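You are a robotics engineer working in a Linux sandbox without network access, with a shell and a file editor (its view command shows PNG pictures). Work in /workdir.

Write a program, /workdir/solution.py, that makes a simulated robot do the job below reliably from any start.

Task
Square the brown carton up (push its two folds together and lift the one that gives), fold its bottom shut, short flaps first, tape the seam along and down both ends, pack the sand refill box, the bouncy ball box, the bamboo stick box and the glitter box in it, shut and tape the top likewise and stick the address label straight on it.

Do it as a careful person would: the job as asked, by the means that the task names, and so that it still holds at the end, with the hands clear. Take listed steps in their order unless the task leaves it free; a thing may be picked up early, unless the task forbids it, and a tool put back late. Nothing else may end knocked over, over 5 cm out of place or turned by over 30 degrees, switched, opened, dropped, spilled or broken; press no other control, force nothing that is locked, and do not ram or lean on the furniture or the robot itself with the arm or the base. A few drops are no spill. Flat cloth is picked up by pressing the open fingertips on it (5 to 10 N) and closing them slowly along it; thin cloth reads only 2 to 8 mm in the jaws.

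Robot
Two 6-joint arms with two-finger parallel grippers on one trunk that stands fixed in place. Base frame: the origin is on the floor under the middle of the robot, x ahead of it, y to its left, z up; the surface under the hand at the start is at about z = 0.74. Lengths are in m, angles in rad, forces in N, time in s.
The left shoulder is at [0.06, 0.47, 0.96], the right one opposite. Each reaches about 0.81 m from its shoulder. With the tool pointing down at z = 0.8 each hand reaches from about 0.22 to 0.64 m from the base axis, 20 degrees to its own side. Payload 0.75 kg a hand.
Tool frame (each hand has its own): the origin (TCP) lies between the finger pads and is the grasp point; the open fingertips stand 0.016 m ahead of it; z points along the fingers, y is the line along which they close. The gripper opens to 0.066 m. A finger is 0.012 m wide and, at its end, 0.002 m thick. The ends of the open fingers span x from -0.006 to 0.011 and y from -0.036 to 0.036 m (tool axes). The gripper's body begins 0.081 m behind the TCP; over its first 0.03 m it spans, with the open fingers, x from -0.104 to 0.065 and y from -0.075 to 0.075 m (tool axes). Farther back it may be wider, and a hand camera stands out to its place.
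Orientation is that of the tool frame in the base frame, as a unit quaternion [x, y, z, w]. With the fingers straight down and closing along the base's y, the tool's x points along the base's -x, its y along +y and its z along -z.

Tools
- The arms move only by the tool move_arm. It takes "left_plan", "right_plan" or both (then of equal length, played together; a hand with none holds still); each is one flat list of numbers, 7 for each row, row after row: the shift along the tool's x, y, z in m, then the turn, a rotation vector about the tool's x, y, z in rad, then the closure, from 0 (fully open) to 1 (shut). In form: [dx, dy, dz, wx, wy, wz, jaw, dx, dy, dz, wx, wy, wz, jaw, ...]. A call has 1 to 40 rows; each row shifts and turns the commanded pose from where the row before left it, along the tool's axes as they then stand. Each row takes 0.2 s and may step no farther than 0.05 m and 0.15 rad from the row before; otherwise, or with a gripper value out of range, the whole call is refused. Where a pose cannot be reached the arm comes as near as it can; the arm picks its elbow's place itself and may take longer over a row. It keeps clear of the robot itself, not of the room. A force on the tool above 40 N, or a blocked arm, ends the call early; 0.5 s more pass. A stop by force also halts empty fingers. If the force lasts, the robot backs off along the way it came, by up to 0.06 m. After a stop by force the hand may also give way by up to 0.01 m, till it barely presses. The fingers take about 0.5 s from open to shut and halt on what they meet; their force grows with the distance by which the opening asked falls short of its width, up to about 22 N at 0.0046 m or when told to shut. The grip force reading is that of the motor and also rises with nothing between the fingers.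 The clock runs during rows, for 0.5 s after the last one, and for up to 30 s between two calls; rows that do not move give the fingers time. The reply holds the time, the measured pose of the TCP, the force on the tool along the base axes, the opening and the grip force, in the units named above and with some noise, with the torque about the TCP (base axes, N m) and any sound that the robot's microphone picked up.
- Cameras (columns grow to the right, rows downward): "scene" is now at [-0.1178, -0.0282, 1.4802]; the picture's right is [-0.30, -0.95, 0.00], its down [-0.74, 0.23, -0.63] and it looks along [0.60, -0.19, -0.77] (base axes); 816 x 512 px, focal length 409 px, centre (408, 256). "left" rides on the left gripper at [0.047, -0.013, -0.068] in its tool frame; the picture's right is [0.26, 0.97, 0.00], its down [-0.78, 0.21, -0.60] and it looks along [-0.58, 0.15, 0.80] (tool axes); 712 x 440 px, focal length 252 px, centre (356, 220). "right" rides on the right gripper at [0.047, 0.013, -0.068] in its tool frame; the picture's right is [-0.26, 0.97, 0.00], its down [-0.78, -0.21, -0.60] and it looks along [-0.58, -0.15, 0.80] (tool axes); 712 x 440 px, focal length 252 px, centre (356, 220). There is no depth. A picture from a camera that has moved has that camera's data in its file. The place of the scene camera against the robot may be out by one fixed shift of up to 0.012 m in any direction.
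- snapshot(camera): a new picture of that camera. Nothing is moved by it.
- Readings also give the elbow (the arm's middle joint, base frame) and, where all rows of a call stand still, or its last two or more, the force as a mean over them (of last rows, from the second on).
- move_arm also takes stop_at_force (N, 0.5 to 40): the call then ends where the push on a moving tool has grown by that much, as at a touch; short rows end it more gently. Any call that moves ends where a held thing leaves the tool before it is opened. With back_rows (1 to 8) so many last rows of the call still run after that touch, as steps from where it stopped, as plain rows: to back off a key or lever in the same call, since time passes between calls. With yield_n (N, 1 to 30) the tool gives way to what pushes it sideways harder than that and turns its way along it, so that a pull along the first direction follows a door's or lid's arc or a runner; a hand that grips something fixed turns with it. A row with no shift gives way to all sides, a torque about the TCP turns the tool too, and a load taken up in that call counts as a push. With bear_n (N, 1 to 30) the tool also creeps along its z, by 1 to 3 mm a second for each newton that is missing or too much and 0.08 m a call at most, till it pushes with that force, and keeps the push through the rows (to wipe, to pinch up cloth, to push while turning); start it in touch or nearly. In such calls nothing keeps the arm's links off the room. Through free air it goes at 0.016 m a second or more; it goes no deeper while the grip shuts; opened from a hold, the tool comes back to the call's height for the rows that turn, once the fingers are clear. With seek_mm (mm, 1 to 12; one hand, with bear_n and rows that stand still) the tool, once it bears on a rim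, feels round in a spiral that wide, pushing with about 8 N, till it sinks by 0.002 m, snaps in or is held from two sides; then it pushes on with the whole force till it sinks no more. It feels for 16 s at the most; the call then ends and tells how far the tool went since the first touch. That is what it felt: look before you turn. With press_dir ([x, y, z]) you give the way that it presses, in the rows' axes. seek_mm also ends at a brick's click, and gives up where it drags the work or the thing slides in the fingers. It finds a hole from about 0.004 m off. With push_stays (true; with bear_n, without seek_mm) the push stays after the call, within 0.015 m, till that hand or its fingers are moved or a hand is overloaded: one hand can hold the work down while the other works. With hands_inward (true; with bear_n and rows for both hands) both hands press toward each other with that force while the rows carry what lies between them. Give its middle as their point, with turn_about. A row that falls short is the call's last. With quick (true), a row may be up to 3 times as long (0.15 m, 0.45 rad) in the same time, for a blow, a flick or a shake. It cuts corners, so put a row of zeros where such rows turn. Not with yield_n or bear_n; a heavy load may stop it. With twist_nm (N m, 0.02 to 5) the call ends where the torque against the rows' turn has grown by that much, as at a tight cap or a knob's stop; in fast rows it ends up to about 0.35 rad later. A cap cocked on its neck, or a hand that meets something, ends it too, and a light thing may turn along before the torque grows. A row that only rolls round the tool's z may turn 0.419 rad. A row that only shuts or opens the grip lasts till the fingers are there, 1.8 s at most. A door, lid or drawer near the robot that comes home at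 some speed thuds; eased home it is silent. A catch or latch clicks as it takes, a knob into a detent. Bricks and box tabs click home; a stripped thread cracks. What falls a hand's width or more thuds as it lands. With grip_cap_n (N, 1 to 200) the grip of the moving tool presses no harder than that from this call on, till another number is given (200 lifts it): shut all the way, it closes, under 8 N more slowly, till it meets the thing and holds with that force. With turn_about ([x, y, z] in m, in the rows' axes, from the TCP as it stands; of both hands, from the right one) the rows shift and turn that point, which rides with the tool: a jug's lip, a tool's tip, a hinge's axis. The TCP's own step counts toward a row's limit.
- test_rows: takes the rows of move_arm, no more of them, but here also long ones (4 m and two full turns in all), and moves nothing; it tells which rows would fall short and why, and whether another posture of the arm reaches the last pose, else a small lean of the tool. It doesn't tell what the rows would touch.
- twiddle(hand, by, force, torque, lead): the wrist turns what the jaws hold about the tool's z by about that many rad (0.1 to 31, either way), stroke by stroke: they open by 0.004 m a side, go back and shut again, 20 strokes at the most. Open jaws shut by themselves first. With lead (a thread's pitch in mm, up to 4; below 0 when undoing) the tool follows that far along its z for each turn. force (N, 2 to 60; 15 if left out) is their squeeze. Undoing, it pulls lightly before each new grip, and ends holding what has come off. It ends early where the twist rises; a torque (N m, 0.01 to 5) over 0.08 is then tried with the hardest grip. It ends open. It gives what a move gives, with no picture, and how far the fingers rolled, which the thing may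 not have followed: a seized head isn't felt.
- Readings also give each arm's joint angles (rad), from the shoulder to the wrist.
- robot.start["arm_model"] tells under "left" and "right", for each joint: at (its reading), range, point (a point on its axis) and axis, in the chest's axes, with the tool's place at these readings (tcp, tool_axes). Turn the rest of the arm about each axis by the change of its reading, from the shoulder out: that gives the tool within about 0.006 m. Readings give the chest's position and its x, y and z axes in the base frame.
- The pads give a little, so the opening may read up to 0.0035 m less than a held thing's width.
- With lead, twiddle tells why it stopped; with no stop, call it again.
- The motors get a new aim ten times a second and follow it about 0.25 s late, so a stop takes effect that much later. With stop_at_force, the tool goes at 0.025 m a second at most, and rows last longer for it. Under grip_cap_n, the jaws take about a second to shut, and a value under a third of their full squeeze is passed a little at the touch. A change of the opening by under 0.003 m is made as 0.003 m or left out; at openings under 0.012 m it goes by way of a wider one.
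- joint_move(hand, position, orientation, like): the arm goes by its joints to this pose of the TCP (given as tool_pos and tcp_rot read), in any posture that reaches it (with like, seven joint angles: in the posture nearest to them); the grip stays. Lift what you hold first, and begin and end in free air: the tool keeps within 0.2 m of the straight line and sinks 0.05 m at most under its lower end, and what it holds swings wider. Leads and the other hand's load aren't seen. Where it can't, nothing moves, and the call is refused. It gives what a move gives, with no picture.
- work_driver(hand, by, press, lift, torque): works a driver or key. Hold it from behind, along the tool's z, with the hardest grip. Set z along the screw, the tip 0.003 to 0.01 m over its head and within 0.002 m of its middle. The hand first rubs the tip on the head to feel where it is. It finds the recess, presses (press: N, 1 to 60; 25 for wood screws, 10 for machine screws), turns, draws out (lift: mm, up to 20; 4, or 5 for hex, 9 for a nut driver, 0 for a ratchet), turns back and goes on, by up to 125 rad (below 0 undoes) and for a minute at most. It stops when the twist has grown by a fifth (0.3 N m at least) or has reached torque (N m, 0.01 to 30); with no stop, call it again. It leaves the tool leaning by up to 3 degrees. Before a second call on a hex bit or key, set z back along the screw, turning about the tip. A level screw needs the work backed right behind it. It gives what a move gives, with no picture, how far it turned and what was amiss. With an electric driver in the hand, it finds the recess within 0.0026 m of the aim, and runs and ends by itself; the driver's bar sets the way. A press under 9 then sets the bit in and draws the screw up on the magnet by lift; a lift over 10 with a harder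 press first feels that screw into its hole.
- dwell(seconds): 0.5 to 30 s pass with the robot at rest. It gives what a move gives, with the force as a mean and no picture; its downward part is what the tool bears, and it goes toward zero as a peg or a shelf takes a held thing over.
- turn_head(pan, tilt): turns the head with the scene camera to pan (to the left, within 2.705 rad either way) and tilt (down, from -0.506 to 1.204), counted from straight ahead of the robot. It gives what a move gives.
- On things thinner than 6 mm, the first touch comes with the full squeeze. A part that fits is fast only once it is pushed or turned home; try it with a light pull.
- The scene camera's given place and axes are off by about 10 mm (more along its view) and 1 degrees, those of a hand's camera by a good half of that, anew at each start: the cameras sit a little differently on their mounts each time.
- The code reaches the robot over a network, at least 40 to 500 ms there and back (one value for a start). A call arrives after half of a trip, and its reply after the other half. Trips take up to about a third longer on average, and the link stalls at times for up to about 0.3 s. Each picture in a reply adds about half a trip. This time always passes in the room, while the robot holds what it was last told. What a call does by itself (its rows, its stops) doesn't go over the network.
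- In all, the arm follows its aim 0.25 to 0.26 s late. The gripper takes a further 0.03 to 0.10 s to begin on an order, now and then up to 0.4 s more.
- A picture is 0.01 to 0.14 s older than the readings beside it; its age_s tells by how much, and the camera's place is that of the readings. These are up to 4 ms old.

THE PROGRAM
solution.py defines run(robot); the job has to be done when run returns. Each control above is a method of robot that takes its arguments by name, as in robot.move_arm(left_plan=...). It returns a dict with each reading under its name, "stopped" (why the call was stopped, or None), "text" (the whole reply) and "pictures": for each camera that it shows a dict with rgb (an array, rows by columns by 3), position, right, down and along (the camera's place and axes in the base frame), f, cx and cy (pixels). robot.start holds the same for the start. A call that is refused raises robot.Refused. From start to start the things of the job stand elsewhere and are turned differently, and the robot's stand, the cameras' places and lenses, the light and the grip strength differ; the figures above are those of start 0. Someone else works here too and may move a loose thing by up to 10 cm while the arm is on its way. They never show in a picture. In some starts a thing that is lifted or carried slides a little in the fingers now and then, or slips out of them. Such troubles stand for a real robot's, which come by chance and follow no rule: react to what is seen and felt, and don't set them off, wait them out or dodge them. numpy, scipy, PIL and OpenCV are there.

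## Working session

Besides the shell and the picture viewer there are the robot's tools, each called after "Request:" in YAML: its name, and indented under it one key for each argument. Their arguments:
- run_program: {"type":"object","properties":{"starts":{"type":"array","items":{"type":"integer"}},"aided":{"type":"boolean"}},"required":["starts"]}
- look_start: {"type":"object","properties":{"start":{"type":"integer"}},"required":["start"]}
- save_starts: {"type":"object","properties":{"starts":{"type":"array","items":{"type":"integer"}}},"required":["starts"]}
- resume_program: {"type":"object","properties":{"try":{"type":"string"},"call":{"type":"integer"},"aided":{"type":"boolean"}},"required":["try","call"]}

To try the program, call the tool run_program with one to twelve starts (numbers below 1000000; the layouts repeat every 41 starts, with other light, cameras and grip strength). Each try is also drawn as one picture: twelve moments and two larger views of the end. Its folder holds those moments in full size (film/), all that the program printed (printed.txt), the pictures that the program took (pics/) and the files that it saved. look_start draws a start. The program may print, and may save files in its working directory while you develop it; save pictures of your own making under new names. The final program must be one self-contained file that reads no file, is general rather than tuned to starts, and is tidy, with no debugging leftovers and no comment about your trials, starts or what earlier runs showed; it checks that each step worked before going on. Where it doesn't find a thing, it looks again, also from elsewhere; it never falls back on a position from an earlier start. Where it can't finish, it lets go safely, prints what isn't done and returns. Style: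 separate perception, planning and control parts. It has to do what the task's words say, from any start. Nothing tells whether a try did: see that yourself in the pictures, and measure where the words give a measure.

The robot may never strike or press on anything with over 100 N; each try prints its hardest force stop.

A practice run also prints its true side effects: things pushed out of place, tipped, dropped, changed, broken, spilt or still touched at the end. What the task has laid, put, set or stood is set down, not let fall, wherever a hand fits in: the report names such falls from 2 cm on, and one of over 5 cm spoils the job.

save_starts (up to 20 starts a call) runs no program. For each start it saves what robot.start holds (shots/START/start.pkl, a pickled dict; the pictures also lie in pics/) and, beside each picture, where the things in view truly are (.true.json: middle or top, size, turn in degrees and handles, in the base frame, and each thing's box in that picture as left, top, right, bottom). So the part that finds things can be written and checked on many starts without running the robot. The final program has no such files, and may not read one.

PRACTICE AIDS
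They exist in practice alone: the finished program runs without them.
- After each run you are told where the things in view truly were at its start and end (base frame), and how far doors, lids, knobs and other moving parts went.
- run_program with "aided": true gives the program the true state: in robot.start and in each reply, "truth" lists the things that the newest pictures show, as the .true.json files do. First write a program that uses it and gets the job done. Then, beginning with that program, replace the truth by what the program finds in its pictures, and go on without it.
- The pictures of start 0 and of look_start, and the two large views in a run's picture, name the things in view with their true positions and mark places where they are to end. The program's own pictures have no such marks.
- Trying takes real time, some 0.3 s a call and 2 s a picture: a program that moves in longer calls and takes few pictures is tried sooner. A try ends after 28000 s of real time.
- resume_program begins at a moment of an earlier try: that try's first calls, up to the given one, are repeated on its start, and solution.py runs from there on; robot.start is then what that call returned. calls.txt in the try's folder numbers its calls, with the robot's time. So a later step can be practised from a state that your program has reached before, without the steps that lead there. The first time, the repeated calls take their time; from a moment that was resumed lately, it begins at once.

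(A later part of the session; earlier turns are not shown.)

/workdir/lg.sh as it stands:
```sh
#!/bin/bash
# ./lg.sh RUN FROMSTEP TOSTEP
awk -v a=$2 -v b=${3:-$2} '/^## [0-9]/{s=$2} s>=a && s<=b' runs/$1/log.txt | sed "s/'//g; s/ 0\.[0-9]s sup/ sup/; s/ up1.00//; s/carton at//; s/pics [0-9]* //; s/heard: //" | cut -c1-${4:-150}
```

```bash
cd /workdir; sed -n 310,400p src/job.py; sed -n 1,140p src/world.py
```

```text
            planned.update(clamps_for(carton))
            return planned

        carton, keys = self.reach_carton(options_for, ("carton", "table"))
        fresh = clamps_for(carton)
        left, right = (fresh[h][[key for key, _ in planned[h]].index(keys[h])][0] for h in HANDS)
        rig.go(left=left.before[1], right=right.before[1])
        rig.settle(*HANDS)
        rig.go(left=left.run[0], right=right.run[0], shift=0.006)
        rig.go(left=left.run[1:], right=right.run[1:], shift=0.03, angle=0.14, persist=True)
        rig.go(left=left.after[0], right=right.after[0], shift=0.008)
        rig.go(left=left.after[1], right=right.after[1])

    def place_for(self, merit_of, preferred, height, spans=(0.012, 0.02, 4), enough=0.6):
        merit, place = best_place(partial(merit_of, self.room), places_round(preferred, height, spans), enough)
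        if merit <= 0:
            raise Trouble("there is no place at which the hands can work on the carton")
        return place

    def set_for(self, merit_of, preferred, least=0.25, **search):
        """Slide the standing carton to a better place, unless the hands can work well where it is."""
        for wanted in (least, 0.1, 0):
            frame = self.room.carton.frame
            if merit_of(self.room, frame) > wanted:
                return
            place = self.place_for(merit_of, preferred, frame[2, 3], **search)
            if not near(frame, place, 0.005, 0.025):
                self.carry(partial(sliding, place=place, height=0.02))
                self.room.carton.frame = place
                self.eyes.carton()

    def stand_up(self):
        place = self.place_for(shutting_merit, SHUTTING_PLACE, ON_FLAPS)
        if self.room.carton.lies():
            self.carry(partial(standing_up, place=place))
            lying, self.room.carton = self.room.carton, Carton(place)
            if self.eyes.carton(others=[lying]).lies():
                raise Trouble("the carton does not stand")
        for _ in range(3):
            off = np.pi / 2 - self.room.carton.skew
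            if abs(off) < rad(6):
                return
            self.carry(partial(shearing, place=place, beyond=np.sign(off) * rad(25) + 0.8 * off, rows=25))
            self.room.carton = Carton(place)
            self.eyes.carton()

    def turn_over(self):
        if self.room.carton.frame[2, 3] < ON_BOTTOM + 0.03:
            return
        place = self.place_for(packing_merit, PACKING_PLACE, ON_BOTTOM, (0.012, 0.02, 6), 0.5)
        self.carry(partial(turning_over, place=place))
        before, self.room.carton = self.room.carton, Carton(place, flaps=[[0] * 4, [90] * 4])
        carton = self.eyes.carton()
        if self.eyes.shut_on_top(carton):
            self.room.carton = Carton(lifted(carton.frame, ON_FLAPS - ON_BOTTOM), flaps=before.flaps)
            raise Trouble("the carton does not turn over")

    # the flaps

    def spread_flaps(self):
        """Bend the long flaps outward, so that the hand fits between them."""
        rig = self.rig
        for seconds in (6, 12, 20):
            self.set_for(spreading_merit, PACKING_PLACE, 0.15, spans=(0.012, 0.02, 6))
            rig.set_jaw("left", 0.04)
            rig.set_jaw("right", 0)
            carton = self.reach_runs(lambda c: spreading_runs(c.rim(), c.flaps[0, 3]))
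            far, own, first = partial(spread_far, carton.rim()), partial(spread_near, carton.rim()), carton.flaps[0, 3]
            rig.go(left=backed(far(first), 0.05), right=own(30))
            rig.settle(*HANDS)
            rig.go(left=far(first), right=own(12), shift=0.015)
            rig.grip(left=0)
            shares = np.linspace(0, 1, 8)
            rig.go(left=[far(first - s * (53 + first)) for s in shares], right=[own(5 - 62 * s) for s in shares], shift=0.008)
            rig.wait(seconds)
            rig.go(left=[far(-42), far(-25), far(-25)], right=[lifted(own(a), -0.003) for a in (-42, -20, 35)], shift=0.015)
            rig.grip(left=0.03)
            rig.go(left=backed(far(-25), 0.07), right=lifted(own(35), 0.06))
            self.room.carton = self.room.carton.with_flaps(long=-22)
            if self.eyes.carton(flaps=LONG_FLAPS).flaps[0, LONG_FLAPS].max() < -13:
                return
        raise Trouble("the long flaps do not stay spread")

    def fold_short_flaps(self):
        rig = self.rig
        self.set_for(shutting_merit, SHUTTING_PLACE)
        rig.set_jaw("left", JAW_SPAN)
        rig.set_jaw("right", JAW_SPAN)
        angles = np.linspace(0, 145 if self.room.carton.frame[2, 3] > ON_BOTTOM + 0.03 else 128, 13)
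        for _ in range(3):
            rim = self.reach_runs(lambda c: [[push_short(c.rim(), h, a) for a in (-28, *angles[::3])] for h in HANDS]).rim()


# ------------------------------------------------------- model of the things

TABLE, STAND = 0.74, 0.833
BOARD, FLAP = 0.0035, 0.07
LONG, WIDE, HIGH = 0.1, 0.07, 0.0505  # half the carton's inner sizes
ON_FLAPS, ON_BOTTOM = TABLE + HIGH + FLAP, TABLE + HIGH + BOARD / 2  # height of the standing carton's middle
SHORT_FLAPS, LONG_FLAPS = [0, 2], [1, 3]
SAND, BALL, BAMBOO, GLITTER = "sand refill box", "bouncy ball box", "bamboo stick box", "glitter box"
BOX_SIZES = {SAND: (0.08, 0.05, 0.036), BALL: (0.08, 0.05, 0.034), BAMBOO: (0.074, 0.044, 0.03),
             GLITTER: (0.07, 0.046, 0.032)}
LABEL_HALF, LABEL_Z, PINCHED = vec(0.057, 0.038, 0), 0.815, 0.013
LABEL_BALLS = np.array([[0, 0, 0.06, 0.04], [0, 0, 0.09, 0.045]])
ROLLER, ROLLER_RADIUS = vec(0.235, -0.0335, 0), 0.012  # in the gun's frame, whose origin is the handle's middle
ROLL, ROLL_RADIUS = vec(0.129, 0.0272, 0), 0.053
GUN_Z, GUN_PINCH = 0.769, vec(0.05, 0, 0.004)
GUN_GRIP = pose(GUN_PINCH, axes((np.sin(rad(40)), 0, -np.cos(rad(40))), -EY))
GUN_BALLS = np.array([[-0.045, 0, 0, 0.02], [0.0, 0, 0, 0.02], [0.05, 0, 0, 0.02], [0.12, 0.02, 0, 0.04],
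                      [0.15, 0.03, 0, 0.04], [0.18, -0.015, 0, 0.035], [0.225, -0.025, 0, 0.028]])
CORNERS = np.array(list(product((-1, 1), repeat=3)), float)


def block(frame, low, high):
    """A box-shaped obstacle between two corners in a frame: the way into its own frame, and its half sizes."""
    low, high = np.array(low, float), np.array(high, float)
    packed = inv(frame @ pose((low + high) / 2))
    packed[3, :3] = (high - low) / 2
    return packed


class Box:
    """A box that lies on a face; x runs along its length and z points up."""

    def __init__(self, frame, size):
        self.frame, self.size = frame, np.array(size, float)

    def corners(self):
        return apply(self.frame, CORNERS * self.size / 2)

    def block(self):
        return block(self.frame, -self.size / 2, self.size / 2)


class Carton:
    """The carton. Its frame lies in the tube's middle, x along the long walls and z toward the near or upper end.

    `skew` is the angle between the long walls and the end walls. `flaps` holds how far the flaps of the +x, +y, -x
    and -y wall are folded inward, first at the +z end and then at the other.
    """

    LYING = np.column_stack([EY, -EZ, -EX])

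    def __init__(self, frame, skew=np.pi / 2, flaps=None):
        self.frame, self.skew = frame, skew
        self.flaps = np.zeros((2, 4)) if flaps is None else np.array(flaps, float)

    @staticmethod
    def lying_on(ground, skew):
        """The carton on its long wall, whose middle is at `ground`; y there points to the lower fold."""
        return Carton(ground @ pose((0, -WIDE * np.cos(skew), BOARD + WIDE * np.sin(skew)), Carton.LYING), skew)

    def lies(self):
        return self.frame[2, 2] < 0.5

    def ground(self):
        return self.frame @ inv(Carton.lying_on(np.eye(4), self.skew).frame)

    def rim(self):
        return self.frame @ pose(HIGH * EZ)

    def contains(self, point):
        return (np.abs(apply(inv(self.frame), point)) < (LONG, WIDE, HIGH)).all()

    def with_flaps(self, short=None, long=None):
        """The same carton with the flaps at its +z end at other angles."""
        flaps = self.flaps.copy()
        for first, angle in enumerate((short, long)):
            if angle is not None:
                flaps[0, first::2] = angle
        return Carton(self.frame, self.skew, flaps)

    def panels(self):
        """The eight corners of each wall and flap."""
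        slant, found = vec(np.cos(self.skew), np.sin(self.skew), 0), []
        walls = [(LONG * EX, WIDE * slant, cross(slant, EZ), HIGH - BOARD), (WIDE * slant, LONG * EX, EY, HIGH)]
        for k, sign in enumerate((1, 1, -1, -1)):
            middle, along, out, hinge = walls[k % 2]
            middle, out = sign * (middle + out * BOARD / 2), sign * out
            found.append(middle + CORNERS @ np.array([along, out * BOARD / 2, hinge * EZ]))
            for end, angle in zip((EZ, -EZ), rad(self.flaps[:, k])):
                reach, face = end * np.cos(angle) - out * np.sin(angle), out * np.cos(angle) + end * np.sin(angle)
                spans = np.array([along - 0.002 * unit(along), face * BOARD / 2, reach * FLAP / 2])
                found.append(middle + hinge * end + reach * FLAP / 2 + CORNERS @ spans)
        return apply(self.frame, np.array(found))

    def block(self):
        corners = apply(inv(self.frame), self.panels().reshape(-1, 3))
        return block(self.frame, corners.min(axis=0), corners.max(axis=0))


class Room:
    """What is known of the things' places."""

    def __init__(self):
        self.carton, self.boxes, self.gun, self.feeder = None, {}, None, None
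        self.table_front, self.table_left, self.leaflet_front = 0.26, 0.24, 0.62

    def furniture(self):
        base = np.eye(4)
        return [block(base, (-0.2, -0.7, 0), (0.187, 0.7, STAND)), block(base, (-0.3, -0.04, 0), (-0.115, 0.04, 1.6)),
                *(block(pose(p), (-0.08, -0.08, -0.2), (0.08, 0.08, 0.01)) for p in SHOULDER.values()),
                block(pose((self.leaflet_front, 0, TABLE), rot_y(0.2)), (0, -0.6, 0), (0.4, 0.15, 0.4))]

    def feeder_blocks(self):
        if self.feeder is None:
            return []
        return [block(self.feeder, (-0.034, -0.06, -0.08), (0.086, 0.06, 0.002)),
                block(self.feeder, (-0.058, -0.039, -0.002), (0, 0.039, 0.002))]

    def gun_blocks(self):
        if self.gun is None:
            return []
        return [block(self.gun, (-0.065, -0.018, -0.03), (0.085, 0.018, 0.016)),
                block(self.gun, (0.085, -0.03, -0.03), (0.187, 0.073, 0.03)),
                block(self.gun, (0.187, -0.047, -0.03), (0.248, 0.005, 0.03))]

    def blocks(self, *without):
        """All obstacles but the named ones ("table", "carton", "gun", "feeder" or a box)."""
        parts = {name: [box.block()] for name, box in self.boxes.items()}
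        parts["table"] = [block(np.eye(4), (0.18, -1, 0), (1.2, 0.5, TABLE))]
        parts["gun"], parts["feeder"] = self.gun_blocks(), self.feeder_blocks()
        parts["carton"] = [] if self.carton is None else [self.carton.block()]
        return np.array(self.furniture() + [b for name, part in parts.items() if name not in without for b in part])

    def inside_table(self, points):
        """How far the points keep from the table's near and left edge."""
        return min(points[:, 0].min() - self.table_front, self.table_left - points[:, 1].max())
```

```bash
cd /workdir; sed -n 1,330p src/ways.py
```

```text
# ------------------------------------------------ planning: poses of the hands

PARKING = [level(x, y, STAND, 0) for x, y in product((-0.017, 0.081), (-0.055, 0.035))]
STACKS = [(SAND, 1), (BALL, -1), (BAMBOO, 1), (GLITTER, -1)]
WALL = LONG + BOARD
OVER_BENT, ASTRIDE = 133, 0.03
SQUEEZING_PLACE, SHUTTING_PLACE = level(0.385, -0.08, TABLE, 0), level(0.375, -0.115, TABLE, rad(126))
PACKING_PLACE, LABELLING_PLACE = level(0.38, -0.085, TABLE, rad(105)), level(0.37, -0.16, TABLE, rad(125))
TAPING_PLACE = level(0.37, -0.125, TABLE, rad(128))
EDGE_ENDS = [np.arange(8) ^ bit for bit in (1, 2, 4)]


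def aside(q):
    """A posture out of the way and out of the picture, with the wrist much as it is at q."""
    return vec(0, -0.45, 2.15, q[3], np.sign(q[4]) * np.clip(abs(q[4]), 0.5, 1.3), q[5])


def at(p, R, point=(0, 0, TIP)):
    """The tool pose that puts a point of the tool, by default between the fingertips, at p."""
    return pose(np.asarray(p, float) - R @ point, R)


def leaning(toward, tilt, camera):
    """Axes of a tool that points down but for a lean, with its camera facing a given way."""
    z = -EZ * np.cos(rad(tilt)) - unit(toward) * np.sin(rad(tilt))
    return axes(z, cross(z, camera))


def lifted(T, by):
    return shifted(T, by * EZ)


def backed(T, by):
    return T @ pose((0, 0, -by))


def best_merit(hand, poses, blocks):
    return max((merit for merit, _ in rate(hand, poses, blocks)), default=-1.0)


def survey_postures(hand, middle, blocks, q, count=6):
    """Postures, as unlike as can be, from which the hand's camera looks at its side of the things."""
    found, target = [], vec(middle[0], max(middle[1] + 0.07, 0) if hand == "left" else middle[1] - 0.03, TABLE)
    for azimuth, tilt, roll in product(rad(np.arange(0, 360, 45)), (12, 35, 52), rad(np.arange(0, 360, 40))):
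        T = at(target, leaning(rot_z(azimuth) @ EX, tilt, rot_z(roll) @ EX), (-0.06, 0, 0.19))
        found += [p for p in postures(hand, T) if p[4] * q[4] > 0 and ease(p) > 0.7 and np.abs(p[[3, 5]]).max() < 2
                  and distances(arm_balls(hand, p), blocks).min() > 0.04]
    chosen, way = [], [q]
    for _ in range(min(count, len(found))):
        chosen.append(max(found, key=lambda p: min(np.linalg.norm((p - c) * (2, 2, 2, 1, 1.5, 0.6)) for c in chosen or [q])))
    while chosen:
        way.append(chosen.pop(int(np.argmin([np.abs(c - way[-1]).max() for c in chosen]))))
    return way[1:]


def balls_in_hand(held, balls):
    return np.column_stack([apply(inv(held), balls[:, :3]), balls[:, 3]])


def box_balls(box):
    return np.array([[x * box.size[0] / 4, 0, 0, 0.022] for x in (-1, 1)])


def box_grips(box, leans, rolls=(0,)):
    """Grips across a box's width: the tool's pose on the lying box, and on the box once the pads have aligned it."""
    spot = vec(0, 0, box.size[2] / 2 - 0.018)
    for roll, lean, half in product(rolls, leans, (0, np.pi)):
        R = leaning(EX, lean, EX)
        yield at(spot, rot_z(half) @ rot_x(rad(roll)) @ R), at(spot, R)


def plan_transfer(box, hands, grips, spots, pick_blocks, place_blocks):
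    """The best way to take a box to one of the spots, as (merit, hand, grip, held, spot)."""
    best, best_worth = None, -np.inf
    for i, ((grip, held), hand) in enumerate(product(grips, hands)):
        if 1 - 0.02 * i <= best_worth:
            break
        taken = box.frame @ grip
        merit = best_merit(hand, [lifted(taken, 0.07), taken], pick_blocks)
        for spot in spots:
            if merit - 0.02 * i > best_worth:
                put = lifted(spot, box.size[2] / 2) @ held
                both = min(merit, best_merit(hand, [lifted(put, 0.08), put], place_blocks))
                if both - 0.02 * i > best_worth:
                    best, best_worth = (both, hand, grip, held, spot), both - 0.02 * i
    return best


def nudge_runs(box, shift):
    """Options for pressing shut fingers on a box and sliding it."""
    top = apply(box.frame, (0, 0, box.size[2] / 2))
    for tilt, azimuth, camera in product((30, 50, 10), rad((180, 135, 225)), (1, -1)):
        toward = rot_z(azimuth) @ EX
        first = at(top, leaning(toward, tilt, -camera * toward))
        yield [first] + steps(first, shifted(first, shift), 0.01), [backed(first, 0.04), first, shifted(first, shift)]


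def nudge_merit(room, name, grips, spots, shift):
    """How well a box can be slid by `shift` and then be taken."""
    box = room.boxes[name]
    way = [Box(shifted(box.frame, s * shift), box.size) for s in np.linspace(0.25, 1, 6)]
    outline = np.vstack([(b.corners() + b.corners()[k] * s) / (1 + s) for b in way for k in EDGE_ENDS for s in (0, 1)])
    merit = min(clearance(outline, room.blocks(name, "table")) / 0.005, room.inside_table(way[-1].corners()) / 0.01)
    if merit > 0:
        merit = min(merit, plan_transfer(way[-1], HANDS, grips, spots, room.blocks(name, "table"), room.blocks(name))[0])
    return merit


def flat_outline(ground):
    s = np.linspace(-1, 1, 15)[:, None]
    rim = np.vstack([sign * e + s * f for sign in (1, -1) for e, f in ((EX, EY), (EY, EX))])
    return apply(ground, rim * (HIGH + FLAP, LONG + WIDE + BOARD, 0) + (0, -WIDE, 0.005))


def drag_runs(way):
    """Options for pressing open fingers on the flat carton and sliding it along a close run of places."""
    for tilt, toward, yaw in product((0, 25), (1, -1), (0, np.pi, np.pi / 2, -np.pi / 2)):
        if tilt or toward > 0:
            press = at((0, -0.09, 2 * BOARD), rot_z(yaw) @ leaning(toward * EX, tilt, EX))
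            run = [ground @ press for ground in way]
            yield run, [lifted(run[0], 0.05), *run[::3], run[-1], lifted(run[-1], 0.05)]


def poke(ground, hand, y, z, tilt=17):
    """Open fingertips against a fold of the lying carton."""
    out = SIDE[hand] * EY
    if hand == "left":
        return ground @ at((0, y + 0.0115, z), leaning(out, tilt, out), (0.006, 0, TIP))
    return ground @ at((0, y, z), leaning(out, tilt, out), (-0.006, 0, TIP))


def bend(ground, skew, out=0.0):
    """The right hand at the upper right fold of the lying carton, opened by `skew` degrees."""
    s = rad(skew)
    return poke(ground, "right", -WALL - 2 * WIDE * np.cos(s) - out, 2 * WIDE * np.sin(s) - 0.0105)


def squeeze_runs(ground):
    left, right = partial(poke, ground, "left"), partial(poke, ground, "right")
    return ([left(0.113, 0.06), left(0.111, -0.01), left(0.09, -0.012), left(0.1, -0.005, 40), left(0.13, 0.03, 35)],
            [right(-0.26, 0.06), right(-0.256, 0.005), right(-0.21, 0.005), bend(ground, 40), bend(ground, 80)])


def straddle(ground, flip, skew):
    """The right hand astride the upper right fold: one fingertip on the top wall, the other on the end wall."""
    s, tilt = rad(skew), np.interp(skew, (90, OVER_BENT), (40, 22))
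    depth = ASTRIDE * np.sin(rad(tilt)) - BOARD
    lower = vec(0, -WALL - 2 * WIDE * np.cos(s) + depth * min(1 / np.tan(s), np.tan(rad(tilt))), BOARD + 2 * WIDE * np.sin(s) - depth)
    return ground @ at(lower + ASTRIDE / 2 * rot_x(rad(tilt)) @ EY, leaning(-EY, tilt, flip * EX))


def stop_at_fold(ground, out, z):
    return poke(ground, "left", WALL + out, z, 42)


def bending_options(ground, skew):
    def own(flip):
        return [backed(straddle(ground, flip, skew), 0.04)] + [straddle(ground, flip, s) for s in (skew, 60, 92, OVER_BENT)]

    return {"left": [(None, [stop_at_fold(ground, *spot) for spot in ((0.01, 0.04), (0, 0.003), (0.05, 0.03), (0.13, 0.07))])],
            "right": [(flip, own(flip)) for flip in (1, -1)]}


def carton_room(carton, blocks):
    corners = carton.panels()
    return clearance([corners + s * (corners[:, k] - corners) for s in (0.25, 0.5, 0.75, 1) for k in EDGE_ENDS], blocks)


def squeeze_merit(room, ground):
    """How well the flat carton can be squared up and stood up where it lies."""
    blocks, outline = room.blocks("carton", "table"), flat_outline(ground)
    merit = min(clearance(outline, blocks) / 0.015, 2 + room.inside_table(outline) / 0.03)
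    for skew in (35, 65, 92, 110, OVER_BENT):
        if merit > 0:
            merit = min(merit, carton_room(Carton.lying_on(ground, rad(skew)), blocks) / 0.015)
    for hand, run in zip(HANDS, squeeze_runs(ground)):
        if merit > 0:
            merit = min(merit, best_merit(hand, run, blocks), choose(hand, bending_options(ground, 30)[hand], blocks)[0])
    if merit > 0.25:
        for hand, options in standing_up(Carton.lying_on(ground, np.pi / 2), SHUTTING_PLACE).items():
            merit = min(merit, 0.2 + choose(hand, options, blocks)[0])
    return merit


def best_place(merit_of, places, enough=0.7):
    """The first of the places that is good enough, or else the best."""
    best = (-np.inf, None)
    for place in places:
        best = max(best, (merit_of(place), place), key=lambda k: k[0])
        if best[0] >= enough:
            break
    return best


def places_round(place, z, spans):
    """Level frames at height z round a preferred one, the nearest first."""
    grid = sorted(product((0, 1, -1, 2, -2), repeat=3), key=lambda k: np.dot(k, k))
    return [level(place[0, 3] + i * spans[0], place[1, 3] + j * spans[1], z, yaw_of(place) + rad(k * spans[2])) for i, j, k in grid]


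def drag_way(room, start, goal):
    """Places through which the flat carton passes the other things with the most room."""
    blocks = room.blocks("carton", "table")

    def room_along(grounds):
        return min(clearance(flat_outline(ground), blocks) for ground in through(grounds, 0.02, 0.1))

    ways = [[start, goal]]
    for s, dx, dy in product((0.5, 0.15, 0.85), (0, -0.03, -0.06), (0, 0.04, -0.04, 0.08)):
        ways.append([start, shifted(pose(blend(start, goal, 0.5)[:3, 3], blend(start, goal, s)[:3, :3]), (dx, dy, 0)), goal])
    enough = min(0.01, clearance(flat_outline(start), blocks) - 0.002)
    return best_place(room_along, ways, enough)[1]


class Clamp:
    """One hand's part in carrying the carton between open fingertips on its end walls.

    The way lists (carton, share of the way that is done). `roll` turns the hand about the carton's length, away from
    its +z end, and `leans` tilt it toward that side, from the start to the end.
    """

    SQUEEZE = {"left": 0.005, "right": 0.014}

    def __init__(self, hand, way, height, roll, flip, *leans):
        up = rot_x(rad(roll)) @ EZ

        def hold(carton, share, out):
            b, s = rad(np.interp(share, np.linspace(0, 1, len(leans)), leans)), SIDE[hand]
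            wall = carton.frame @ pose((s * LONG, 0, height), rot_z(carton.skew - np.pi / 2))
            R = axes(-s * EX * np.cos(b) - up * np.sin(b), flip * cross(EX, up))
            return wall @ at((s * (BOARD + max(out, 0) + 0.006 * abs(np.sin(b))), 0, 0), R), s * min(out, 0) * carton.frame[:3, 0]

        self.before = [shifted(*hold(*way[0], out)) for out in (0.032, 0.012)]
        self.run = [shifted(*hold(*stage, -self.SQUEEZE[hand])) for stage in way]
        self.after = [shifted(*hold(*way[-1], out)) for out in (0.012, 0.035)]

    def option(self):
        return self, [self.before[0], *self.run[::2], self.after[1]]


def clamps(way, height, left, right):
    """Each hand's options for a carry; `left` and `right` list (roll, flip, leans)."""
    return {hand: [Clamp(hand, way, height, *kind).option() for kind in kinds] for hand, kinds in zip(HANDS, (left, right))}


def staged(frames, skews):
    """A close run through four frames, each with the share that is done of the way from the second to the third."""
    rise, cross_over, sink = (steps(A, B, 0.02, 0.08) for A, B in zip(frames, frames[1:]))
    way = ([(T, 0) for T in frames[:1] + rise] + [(T, (i + 1) / len(cross_over)) for i, T in enumerate(cross_over)]
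           + [(T, 1) for T in sink])
    return [(Carton(T, np.interp(share, (0, 1), skews)), share) for T, share in way]


def standing_up(carton, place):
    frame, goal = carton.frame, level(*place[:2, 3], ON_FLAPS + 0.001, yaw_of(place))
    way = staged([frame, lifted(frame, ON_FLAPS + 0.031 - frame[2, 3]), lifted(goal, 0.03), goal], (carton.skew, np.pi / 2))
    return clamps(way, 0, [(45, 1, 16), (45, 1, 26)], [(-45, 1, -16, 16), (-45, 1, -28, 16), (-45, 1, -30, 30)])


def turning_over(carton, place):
    depth = 0.033
    first, last = carton.frame @ pose((0, 0, -depth)), level(*place[:2, 3], ON_BOTTOM + depth + 0.002, yaw_of(place))
    way = []
    for s in np.linspace(0, 1, 45):
        share = np.clip((s - 0.15) / 0.7, 0, 1)
        axis = blend(first, last, share)
        axis[2, 3] = np.interp(s, (0, 0.15, 0.4, 0.6, 0.85, 1),
                               (first[2, 3], first[2, 3] + 0.04, 0.905, 0.905, last[2, 3] + 0.04, last[2, 3]))
        way.append((Carton(axis @ pose(R=rot_x(-np.pi * np.clip((s - 0.1) / 0.8, 0, 1))) @ pose((0, 0, depth))), share))
    return clamps(way, -depth, [(0, 1, 34, 6, -28), (0, 1, 34, 30, -38), (0, 1, 46, 14, -32)], [(0, 1, 46, 38, -24), (0, 1, 40, 25, -30)])


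LEVEL_CLAMPS = [(0, flip, lean) for lean, flip in product((45, 35, 55), (1, -1))]


def sliding(carton, place, height):
    frame, goal = carton.frame, level(*place[:2, 3], carton.frame[2, 3], yaw_of(place))
    way = staged([frame, lifted(frame, 0.003), lifted(goal, 0.003), goal], (carton.skew, np.pi / 2))
    return clamps(way, height, LEVEL_CLAMPS, LEVEL_CLAMPS)


def shearing(carton, place, beyond, rows):
    """Skew the standing carton beyond square, keep it so for some rows, and set it square at the place."""
    def at_skew(frame, skew):
        return Carton(lifted(frame, 0.003) @ pose(R=rot_z(-0.6 * (skew - np.pi / 2))), skew)

    bent = at_skew(place, np.pi / 2 + beyond)
    keys = [carton, Carton(lifted(carton.frame, 0.003), carton.skew), bent, at_skew(place, np.pi / 2), Carton(place)]
    way = [carton]
    for a, b in zip(keys, keys[1:]):
        n = max(len(steps(a.frame, b.frame, 0.02, 0.08)), int(np.ceil(abs(b.skew - a.skew) / 0.1)))
        way += [Carton(blend(a.frame, b.frame, s), a.skew + s * (b.skew - a.skew)) for s in np.arange(1, n + 1) / n]
        way += [b] * rows * (b is bent)
    return clamps([(stage, 0) for stage in way], 0, LEVEL_CLAMPS, LEVEL_CLAMPS)


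def on_flap(out, half, drop, angle, radius, off):
    """A point beside a flap folded by `angle`: `radius` from its hinge and `off` outside it (rim frame)."""
    f = rad(angle)
    return out * (half - radius * np.sin(f) + off * np.cos(f)) + EZ * (radius * np.cos(f) + off * np.sin(f) - drop)


def push_short(rim, hand, angle):
    out = SIDE[hand] * EX
    radius = np.interp(angle, (0, 50, 90, 110), (0.047, 0.04, 0.034, 0.03))
    return rim @ at(on_flap(out, LONG, BOARD, angle, radius, 0.0075), leaning(out, 35, -out))


def hold_shorts(rim, yaw, angle):
    """The right hand with one open fingertip on its short flap and the other over the far one."""
    p = on_flap(-EX, LONG, BOARD, angle, 0.06, 0.002) + (0.036 - 0.035 * np.sin(rad(yaw))) * EY
    return rim @ at(p, leaning(EY, 3, rot_z(rad(yaw)) @ -EY), (0, 0.035, TIP))


def press_short(rim, angle, y=-0.04):
    """The left hand, open round the far long flap, with its inner fingertip on its short flap."""
    return rim @ at(on_flap(EX, LONG, BOARD, angle, 0.038, 0.009) + (y - 0.033) * EY, leaning(EX, 65, EX))


def on_far_hinge(rim, angle):
    return rim @ pose((0, -WIDE - BOARD / 2, 0), rot_x(-rad(angle)))


def pinch_far(rim, angle):
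    """The left hand on the near end of the far long flap."""
    return on_far_hinge(rim, angle) @ pose((0.078, 0, 0.047), leaning(EX, 68, EX))
```

View /workdir/runs/078_start15/film.png

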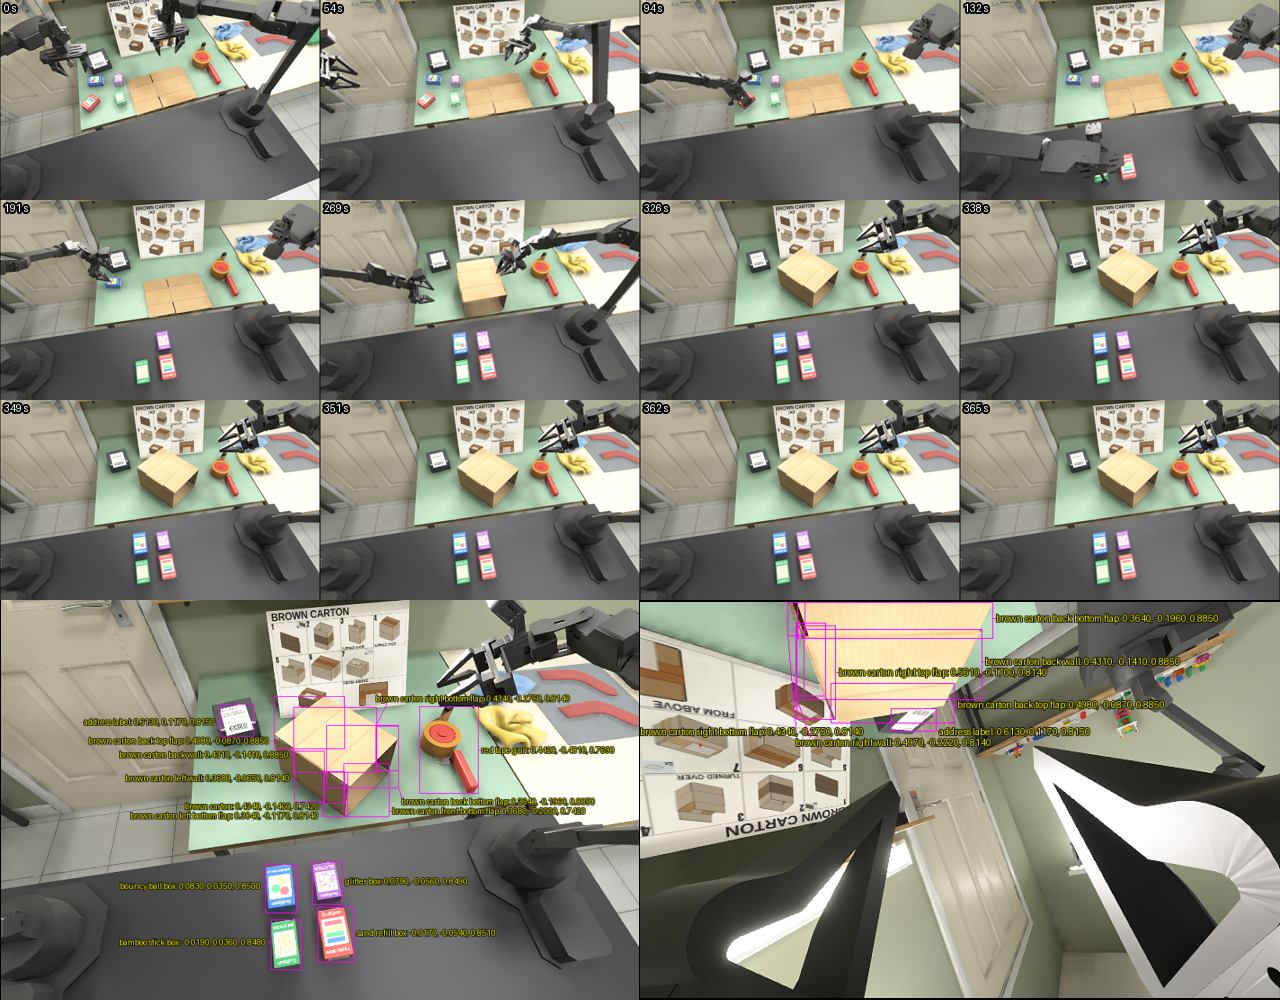

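```bash
cd /workdir; cat u2.py; sed -n 1,120p src/dev.py; ./lg.sh 078_start15 2 2 200 | tail -12; ./lg.sh 078_start20 2 3 200 | tail -50 | head -24
```

```text
from data import *
from solution import *
from builtins import print
class Refused(Exception): pass
def room_of(n,step):
    D=pickle.load(open(f'runs/073_start{n}/states.pkl','rb')); d=pickle.loads(D[step]['state']); r=Room(); r.__dict__.update(d['room']); return r,d
if __name__=='__main__':
  room,_=room_of(2,13)
  for z in (ON_FLAPS,ON_BOTTOM):
    rim=level(0.37,-0.12,z+HIGH,rad(126)); run=taping_run(rim,GUN_GRIP)
    m,q=max(rate('right',run,room.blocks('carton','gun')),key=lambda k:k[0]); print('merit',m)
    for k,T in zip(TAPE_KEYS,run):
        w=follow('right',steps(forward('right',q),T),q); q=w[-1]
        Tt,elbow,wrist,ax=chain('right',q); lev=T[:3,3]-np.array([SHOULDER['right']]*2+[elbow]+[wrist]*3); J=np.vstack([np.cross(ax,lev).T,ax.T])
        print(np.round(k,3),q,'wrist',mm(wrist),'smin %.3f'%np.linalg.svd(J)[1][-1])
  for z in (ON_FLAPS,ON_BOTTOM):
    print('z',z)
    for y in (-0.12,-0.14,-0.16,-0.18,-0.2):
      row=[]
      for x,yaw in product((0.355,0.37,0.385),(124,128,133)):
        rim=level(x,y,z+HIGH,rad(yaw)); b=room.blocks('carton','gun')
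        row.append('%.1f/%.1f/%.1f'%(best_merit('left',[hold_beside_seam(rim,0)],b),best_merit('left',holding_run(rim),b),best_merit('right',taping_run(rim,GUN_GRIP),b)))
      print(y,*row)
  room,d=room_of(10,7); j=d['job']; print(j['gun_home'][:3,3],deg(yaw_of(j['gun_home'])),j['gun_grip'][:3,3])
  for g in (GUN_GRIP,j['gun_grip']): print([round(best_merit('right',run[::-1],room.blocks('table')),1) for _,run in gun_options(j['gun_home'],g)])
  print([round(best_merit('right',run,room.blocks('table')),1) for _,run in gun_options(j['gun_home'],GUN_GRIP)])
  print(postures('right',j['gun_home']@GUN_GRIP,-0.2),postures('right',j['gun_home']@j['gun_grip'],-0.2))


# ================================================================ development only
import os, json, pickle, signal, threading, builtins, time, traceback
np.set_printoptions(precision=3, suppress=True, linewidth=200)
MOCK = 'MOCK' in os.environ; STEP = [0]
CFG = dict(resume=None, stop=None, watch=3000, truth=False, rescue=False, verbose=(), keep=False, extra=False)
def print(*a, **k):
    if MOCK: builtins.print(*a, **k)
    else:
        with open('log.txt', 'a') as f: builtins.print(*a, **k, file=f)
import sys, types
if __name__ != 'solution':
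    _m = sys.modules['solution'] = types.ModuleType('solution')
    for _k, _v in list(globals().items()):
        if isinstance(_v, type) and _v.__module__ == __name__: _v.__module__ = 'solution'; setattr(_m, _k, _v)
def watchdog(seconds):
    def bark(*a): raise SystemError('watchdog')
    signal.signal(signal.SIGALRM, bark); signal.alarm(int(seconds))
    t = threading.Timer(seconds + 30, lambda: os._exit(3)); t.daemon = True; t.start()
OFFS = {12: ((16,-1,-12,-50,15,25), (-14,0,-7,31,20,4)), 21: ((11,-9,5,-67,-28,-71), (8,-13,26,13,-66,30)), 24: ((-9,8,-17,41,20,-82), (-13,-4,1,24,4,24))}
def which(robot):
    p = vec(*robot.start['left_tool_pos'])
    for n in range(200):
        f = f'/workdir/shots/{n}/start.pkl'
        if os.path.exists(f) and np.linalg.norm(pickle.load(open(f, 'rb'))['left_tool_pos'] - p) < 0.002: return n
def mm(v): return '[' + ' '.join('%.0f' % x for x in np.ravel(v) * 1000) + ']'
def nn(v): return '[' + ' '.join('%.0f' % x for x in np.ravel(v)) + ']'
def describe(c):
    F = c.frame
    return 'at%s yaw%.0f up%.2f th%.0f fl%s%s' % (mm(F[:3, 3]), deg(yaw_of(F)), F[2, 2], deg(c.skew), nn(c.flaps[0]), '' if np.abs(c.flaps[1]).max() < 4 or c.flaps[1].min() > 86 else nn(c.flaps[1]))
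WALLS = ('left', 'front', 'right', 'back')
def true_carton(things, flipped=False, skew=None, flaps=None):
    D = {t['name']: t for t in things if t['name'].startswith('brown carton') and 'inside' not in t['name']}
    th = [t['now'] if 'back' not in k else 180 - t['now'] for k, t in D.items() if k.endswith('wall')]
    th = rad(th[0]) if th else skew
    fl = np.zeros((2, 4)) if flaps is None else np.array(flaps)
    if flipped: fl = fl[::-1][:, [0, 3, 2, 1]]
    names = []
    for k, w in enumerate(WALLS):
        names.append('brown carton' + ('' if w == 'front' else f' {w} wall'))
        for e, end in enumerate(('bottom', 'top')):
            names.append(f'brown carton {w} {end} flap')
            if names[-1] in D: fl[e, k] = D[names[-1]]['now']
    M = Carton(np.eye(4), th, fl).panels().mean(axis=1)
    P = np.array([m for m, n in zip(M, names) if n in D]); Q = np.array([D[n]['centre'] for n in names if n in D])
    if len(P) < 3: return None
    R = Rotation.align_vectors(Q - Q.mean(0), P - P.mean(0))[0].as_matrix(); F = pose(Q.mean(0) - R @ P.mean(0), R)
    if F[2, 2] < -0.5: F, fl = F @ pose(R=rot_x(np.pi)), fl[::-1][:, [0, 3, 2, 1]]
    return Carton(F, th, fl)
def true_box(t):
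    F = level(*t['centre'], rad(t['yaw'] + 90)); return Box(F, BOX_SIZES[t['name']])
def true_gun(t): return level(*t['handles'][0], rad(t['yaw']))
def true_label(t):
    yaw = wrap(rad(t['yaw'] + 90), np.pi); return level(*t['centre'], yaw)
class Spy:
    def __init__(s, robot): s.r, s.n, s.start, s.Refused, s.t, s.pics = robot, 0, robot.start, robot.Refused, robot.start.get('t', 0), 0
    def __getattr__(s, k):
        def call(**kw):
            s.n += 1
            o = getattr(s.r, k)(**kw); s.last = o; s.t = o.get('t', s.t); s.pics += k == 'snapshot'
            if k == 'snapshot' and not MOCK:
                pic = o['pictures'][kw['camera']]; job = s.job
                rec = dict(camera=kw['camera'], n=s.n, step=s.step, tag=[f.name for f in traceback.extract_stack()][-7:-1], reading={a: b for a, b in {**job.rig.reading, **o}.items() if a not in ('pictures', 'text')}, loads={h: job.rig.arms[h].load for h in HANDS}, pic={a: b for a, b in pic.items() if a != 'rgb'},
                           room=job.room.__dict__, offsets={h: job.rig.arms[h].offset for h in HANDS}, jpg=cv2.imencode('.png', np.asarray(pic['rgb']))[1] if CFG['keep'] else None)
                with open('looks.pkl', 'ab') as f: pickle.dump(rec, f)
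            for l in o.get('text', '').split('\n'):
                if 'heard' in l and not MOCK: print('   t%.1f' % s.t, l)
            if 'out of reach' in o.get('text', ''): print('   t%.1f' % s.t, [l[:200] for l in o['text'].split('\n') if 'out of reach' in l])
            if o.get('stopped'): print('   t%.1f STOP' % s.t, o['stopped'][:110])
            return o
        return call
def hands(rig):
    return ' '.join('%s%se%sF%so%.0f' % (h[0], mm(apply(rig.pose(h), (0, 0, TIP))), mm(rig.pose(h)[:3, 3] - rig.aim(h)[:3, 3]), nn(rig.force(h)), rig.opening(h) * 1000) for h in HANDS)
def BOUNDS(n): return pickle.load(open('/workdir/v/bounds.pkl', 'rb'))[n]
class TruthEyes:
    def __init__(s, robot, rig, room): s.robot, s.rig, s.room, s.seen, s.flipped = robot, rig, room, {}, False
    def snap(s, c='scene'):
        o = s.robot.snapshot(camera=c); s.now = o.get('truth') or []; s.seen.update({t['name']: t for t in s.now}); return s.now
    def survey(s, stand_back):
        n = which(s.robot); room = s.room
        if not MOCK and CFG['stop'] != 1:
            for h, o in zip(HANDS, OFFS[n]): s.rig.set_offset(h, vec(*o) / 1000)
        s.seen = {t['name']: t for c in ('scene', 'left', 'right') for t in json.load(open(f'/workdir/shots/{n}/pics/000_{c}.true.json'))['things']}
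        room.carton = true_carton(s.seen.values()); room.boxes = {n: true_box(s.seen[n]) for n in BOX_SIZES if n in s.seen}
        room.feeder = true_label(s.seen['address label']); room.table_front, room.leaflet_front, room.table_left = BOUNDS(n)
        room.carton = Carton.lying_on(level(*room.carton.ground()[:2, 3], TABLE, yaw_of(room.carton.ground())), room.carton.skew)
        stand_back()
        if not MOCK: s.robot.turn_head(pan=-0.15, tilt=1.0); s.snap()
        room.gun = true_gun(s.seen['red tape gun']) if 'red tape gun' in s.seen else level(0.32 + 0.11 * (n * 7 % 10) / 10, min(-0.36 - 0.28 * (n * 3 % 7) / 6, room.carton.frame[1, 3] - 0.3), GUN_Z, rad(n * 17 % 45 - 22))
        if CFG['stop'] == 1:
            for h in HANDS:
                P = survey_postures(h, room.carton.frame[:3, 3], room.blocks(), s.rig.arms[h].aim)
                for q in P: s.rig.travel(room.blocks(), **{h: q}); s.snap(h)
                stand_back()
            s.snap()
    def shows(s, *a): return True
    def shut_on_top(s, c): return False
    def everything(s): s.carton()
    def label_on(s, rim): return np.eye(4)
    def label_in_hand(s, hold): return 0.0
    def label_waits(s): return False
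    def carton(s, skews=(), flaps=(), others=(), least=0.4):
        old = s.room.carton
        if MOCK:
            if skews and skews[0] < 10: s.room.carton = Carton.lying_on(old.ground(), rad(30))
            return s.room.carton
        if CFG['extra']: s.snap('left'); s.snap('right')
        c = true_carton(s.snap(), old.frame[2, 3] < ON_BOTTOM + 0.02 and old.frame[2, 2] > 0.5, old.skew, old.flaps)
        print('t%.0f' % s.robot.t, 'carton', describe(c), hands(s.rig))
        if c.frame[2, 2] > 0.95: c.frame = level(*c.frame[:3, 3], yaw_of(c.frame))
        elif abs(c.frame[2, 2]) < 0.1: c = Carton.lying_on(level(*c.ground()[:2, 3], TABLE, yaw_of(c.ground())), c.skew)
        s.room.carton = c; return c
    def box(s, name, camera='scene'):
        old = s.room.boxes[name]
        if not MOCK and name in [t['name'] for t in s.snap(camera)]:
            b = true_box(s.seen[name])
            if gap(b.frame, old.frame)[1] > np.pi / 2: b.frame = b.frame @ level(0, 0, 0, np.pi)
            s.room.boxes[name] = b; print('t%.0f' % s.robot.t, name, mm(b.frame[:3, 3]), 'moved', mm(b.frame[:3, 3] - old.frame[:3, 3]), '%.0f' % deg(gap(b.frame, old.frame)[1]))
        return s.room.boxes[name]
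## 2 square the carton up: t214 call 103 real 344
t218 slr sup0.84 [363 -180 746] yaw91 up-0.00 th2 fl[0 0 -0 0] err [3 3 -0]0.3 th-0 [0 0 0 0] 
t236 slr sup0.84 [368 -158 779] yaw91 up-0.00 th30 fl[0 0 -0 0] err [3 3 -0]0.4 th-0 [0 0 0 0] 
t248 slr sup0.82 [369 -161 775] yaw92 up-0.00 th27 fl[0 0 -0 0] err [3 3 -0]0.4 th-0 [0 0 0 0] 
t254 slr sup0.82 [369 -161 775] yaw92 up-0.00 th27 fl[0 0 -0 0] err [3 3 -0]0.4 th-0 [0 0 0 0] 
t296 slr sup0.67 [367 -161 819] yaw94 up0.00 th104 fl[0 0 -0 0] err [7 4 -9]1.6 th3 [0 -0 0 0] 
## 2 square the carton up: t163 call 104 real 276
t167 slr sup0.91 [379 -144 746] yaw93 up-0.00 th2 fl[0 0 -0 0] err [-1 -1 -0]-0.3 th-0 [0 0 0 0] 
t180 slr sup0.94 [379 -124 778] yaw93 up-0.00 th29 fl[0 0 -0 0] err [-0 -0 -0]-0.4 th-1 [0 -0 0 0] 
t188 slr sup0.90 [381 -124 774] yaw93 up-0.00 th26 fl[0 0 -0 0] err [-1 -1 -0]-0.4 th-0 [0 0 0 0] 
t192 slr sup0.87 [381 -124 774] yaw93 up-0.00 th26 fl[0 0 -0 0] err [-1 -1 -0]-0.8 th1 [0 0 0 0] 
t227 slr sup0.66 [381 -125 819] yaw94 up0.01 th103 fl[-0 1 -0 0] err [5 -1 -9]0.5 th4 [0 -1 0 0] 
## 3 stand the carton up: t227 call 146 real 415
   t237.2 STOP stopped in row 15 (right hand): the force on the tool passed its limit at 49 N (the readings are from after th
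!! TROUBLE t239 stand the carton up an arm was stopped on its way [carry:2162, reach_carton:1916, reach:1910, begin:1802, travel:1785, _unhindered:1790]
t248 s sup0.94 [388 -159 813] yaw126 up0.00 th86 fl[0 1 -1 0] err [-2 -0 -0]-0.5 th-0 [-0 -1 1 0] 
t248 s sup0.93 gun moved [0 -1 0]0.7 err False
t248 s sup0.89 bamboo [-17 -58 848] moved [-0 -3 0]-0.2 err [3 2 0]-0.2
t248 s sup0.90 bouncy [-16 33 850] moved [1 -2 0]-0.6 err [3 3 0]-0.6
t248 s sup0.74 glitte [86 -57 849] moved [5 -2 0]-1.2 err [1 1 0]-1.2
t248 s sup0.86 sand r [87 37 851] moved [6 2 0]0.9 err [2 1 0]-0.1
!! TROUBLE t248 stand the carton up the left hand cannot get at its work [carry:2162, reach_carton:1916, reach:1910, begin:1801]
t255 s sup0.94 [388 -159 813] yaw126 up0.00 th86 fl[0 1 -1 0] err [-1 -0 -0]-0.5 th-0 [-0 -1 1 0] 
t255 s sup0.92 gun moved [0 -0 0]0.0 err False
t255 s sup0.89 bamboo [-17 -58 848] moved [-0 0 0]-0.0 err [3 2 0]-0.2
t255 s sup0.90 bouncy [-16 33 850] moved [-0 -0 0]-0.0 err [3 3 0]-0.6
t255 s sup0.74 glitte [86 -57 849] moved [0 -0 0]-0.0 err [1 1 0]-1.2
t255 s sup0.86 sand r [87 37 851] moved [-0 0 0]0.1 err [2 1 0]0.0
!! TROUBLE t255 stand the carton up the left hand cannot get at its work [carry:2162, reach_carton:1916, reach:1910, begin:1801]
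t261 sr sup0.82 [388 -159 813] yaw126 up0.00 th86 fl[0 1 -1 0] err [-2 0 -0]-0.6 th-0 [-0 -1 1 0] 
```

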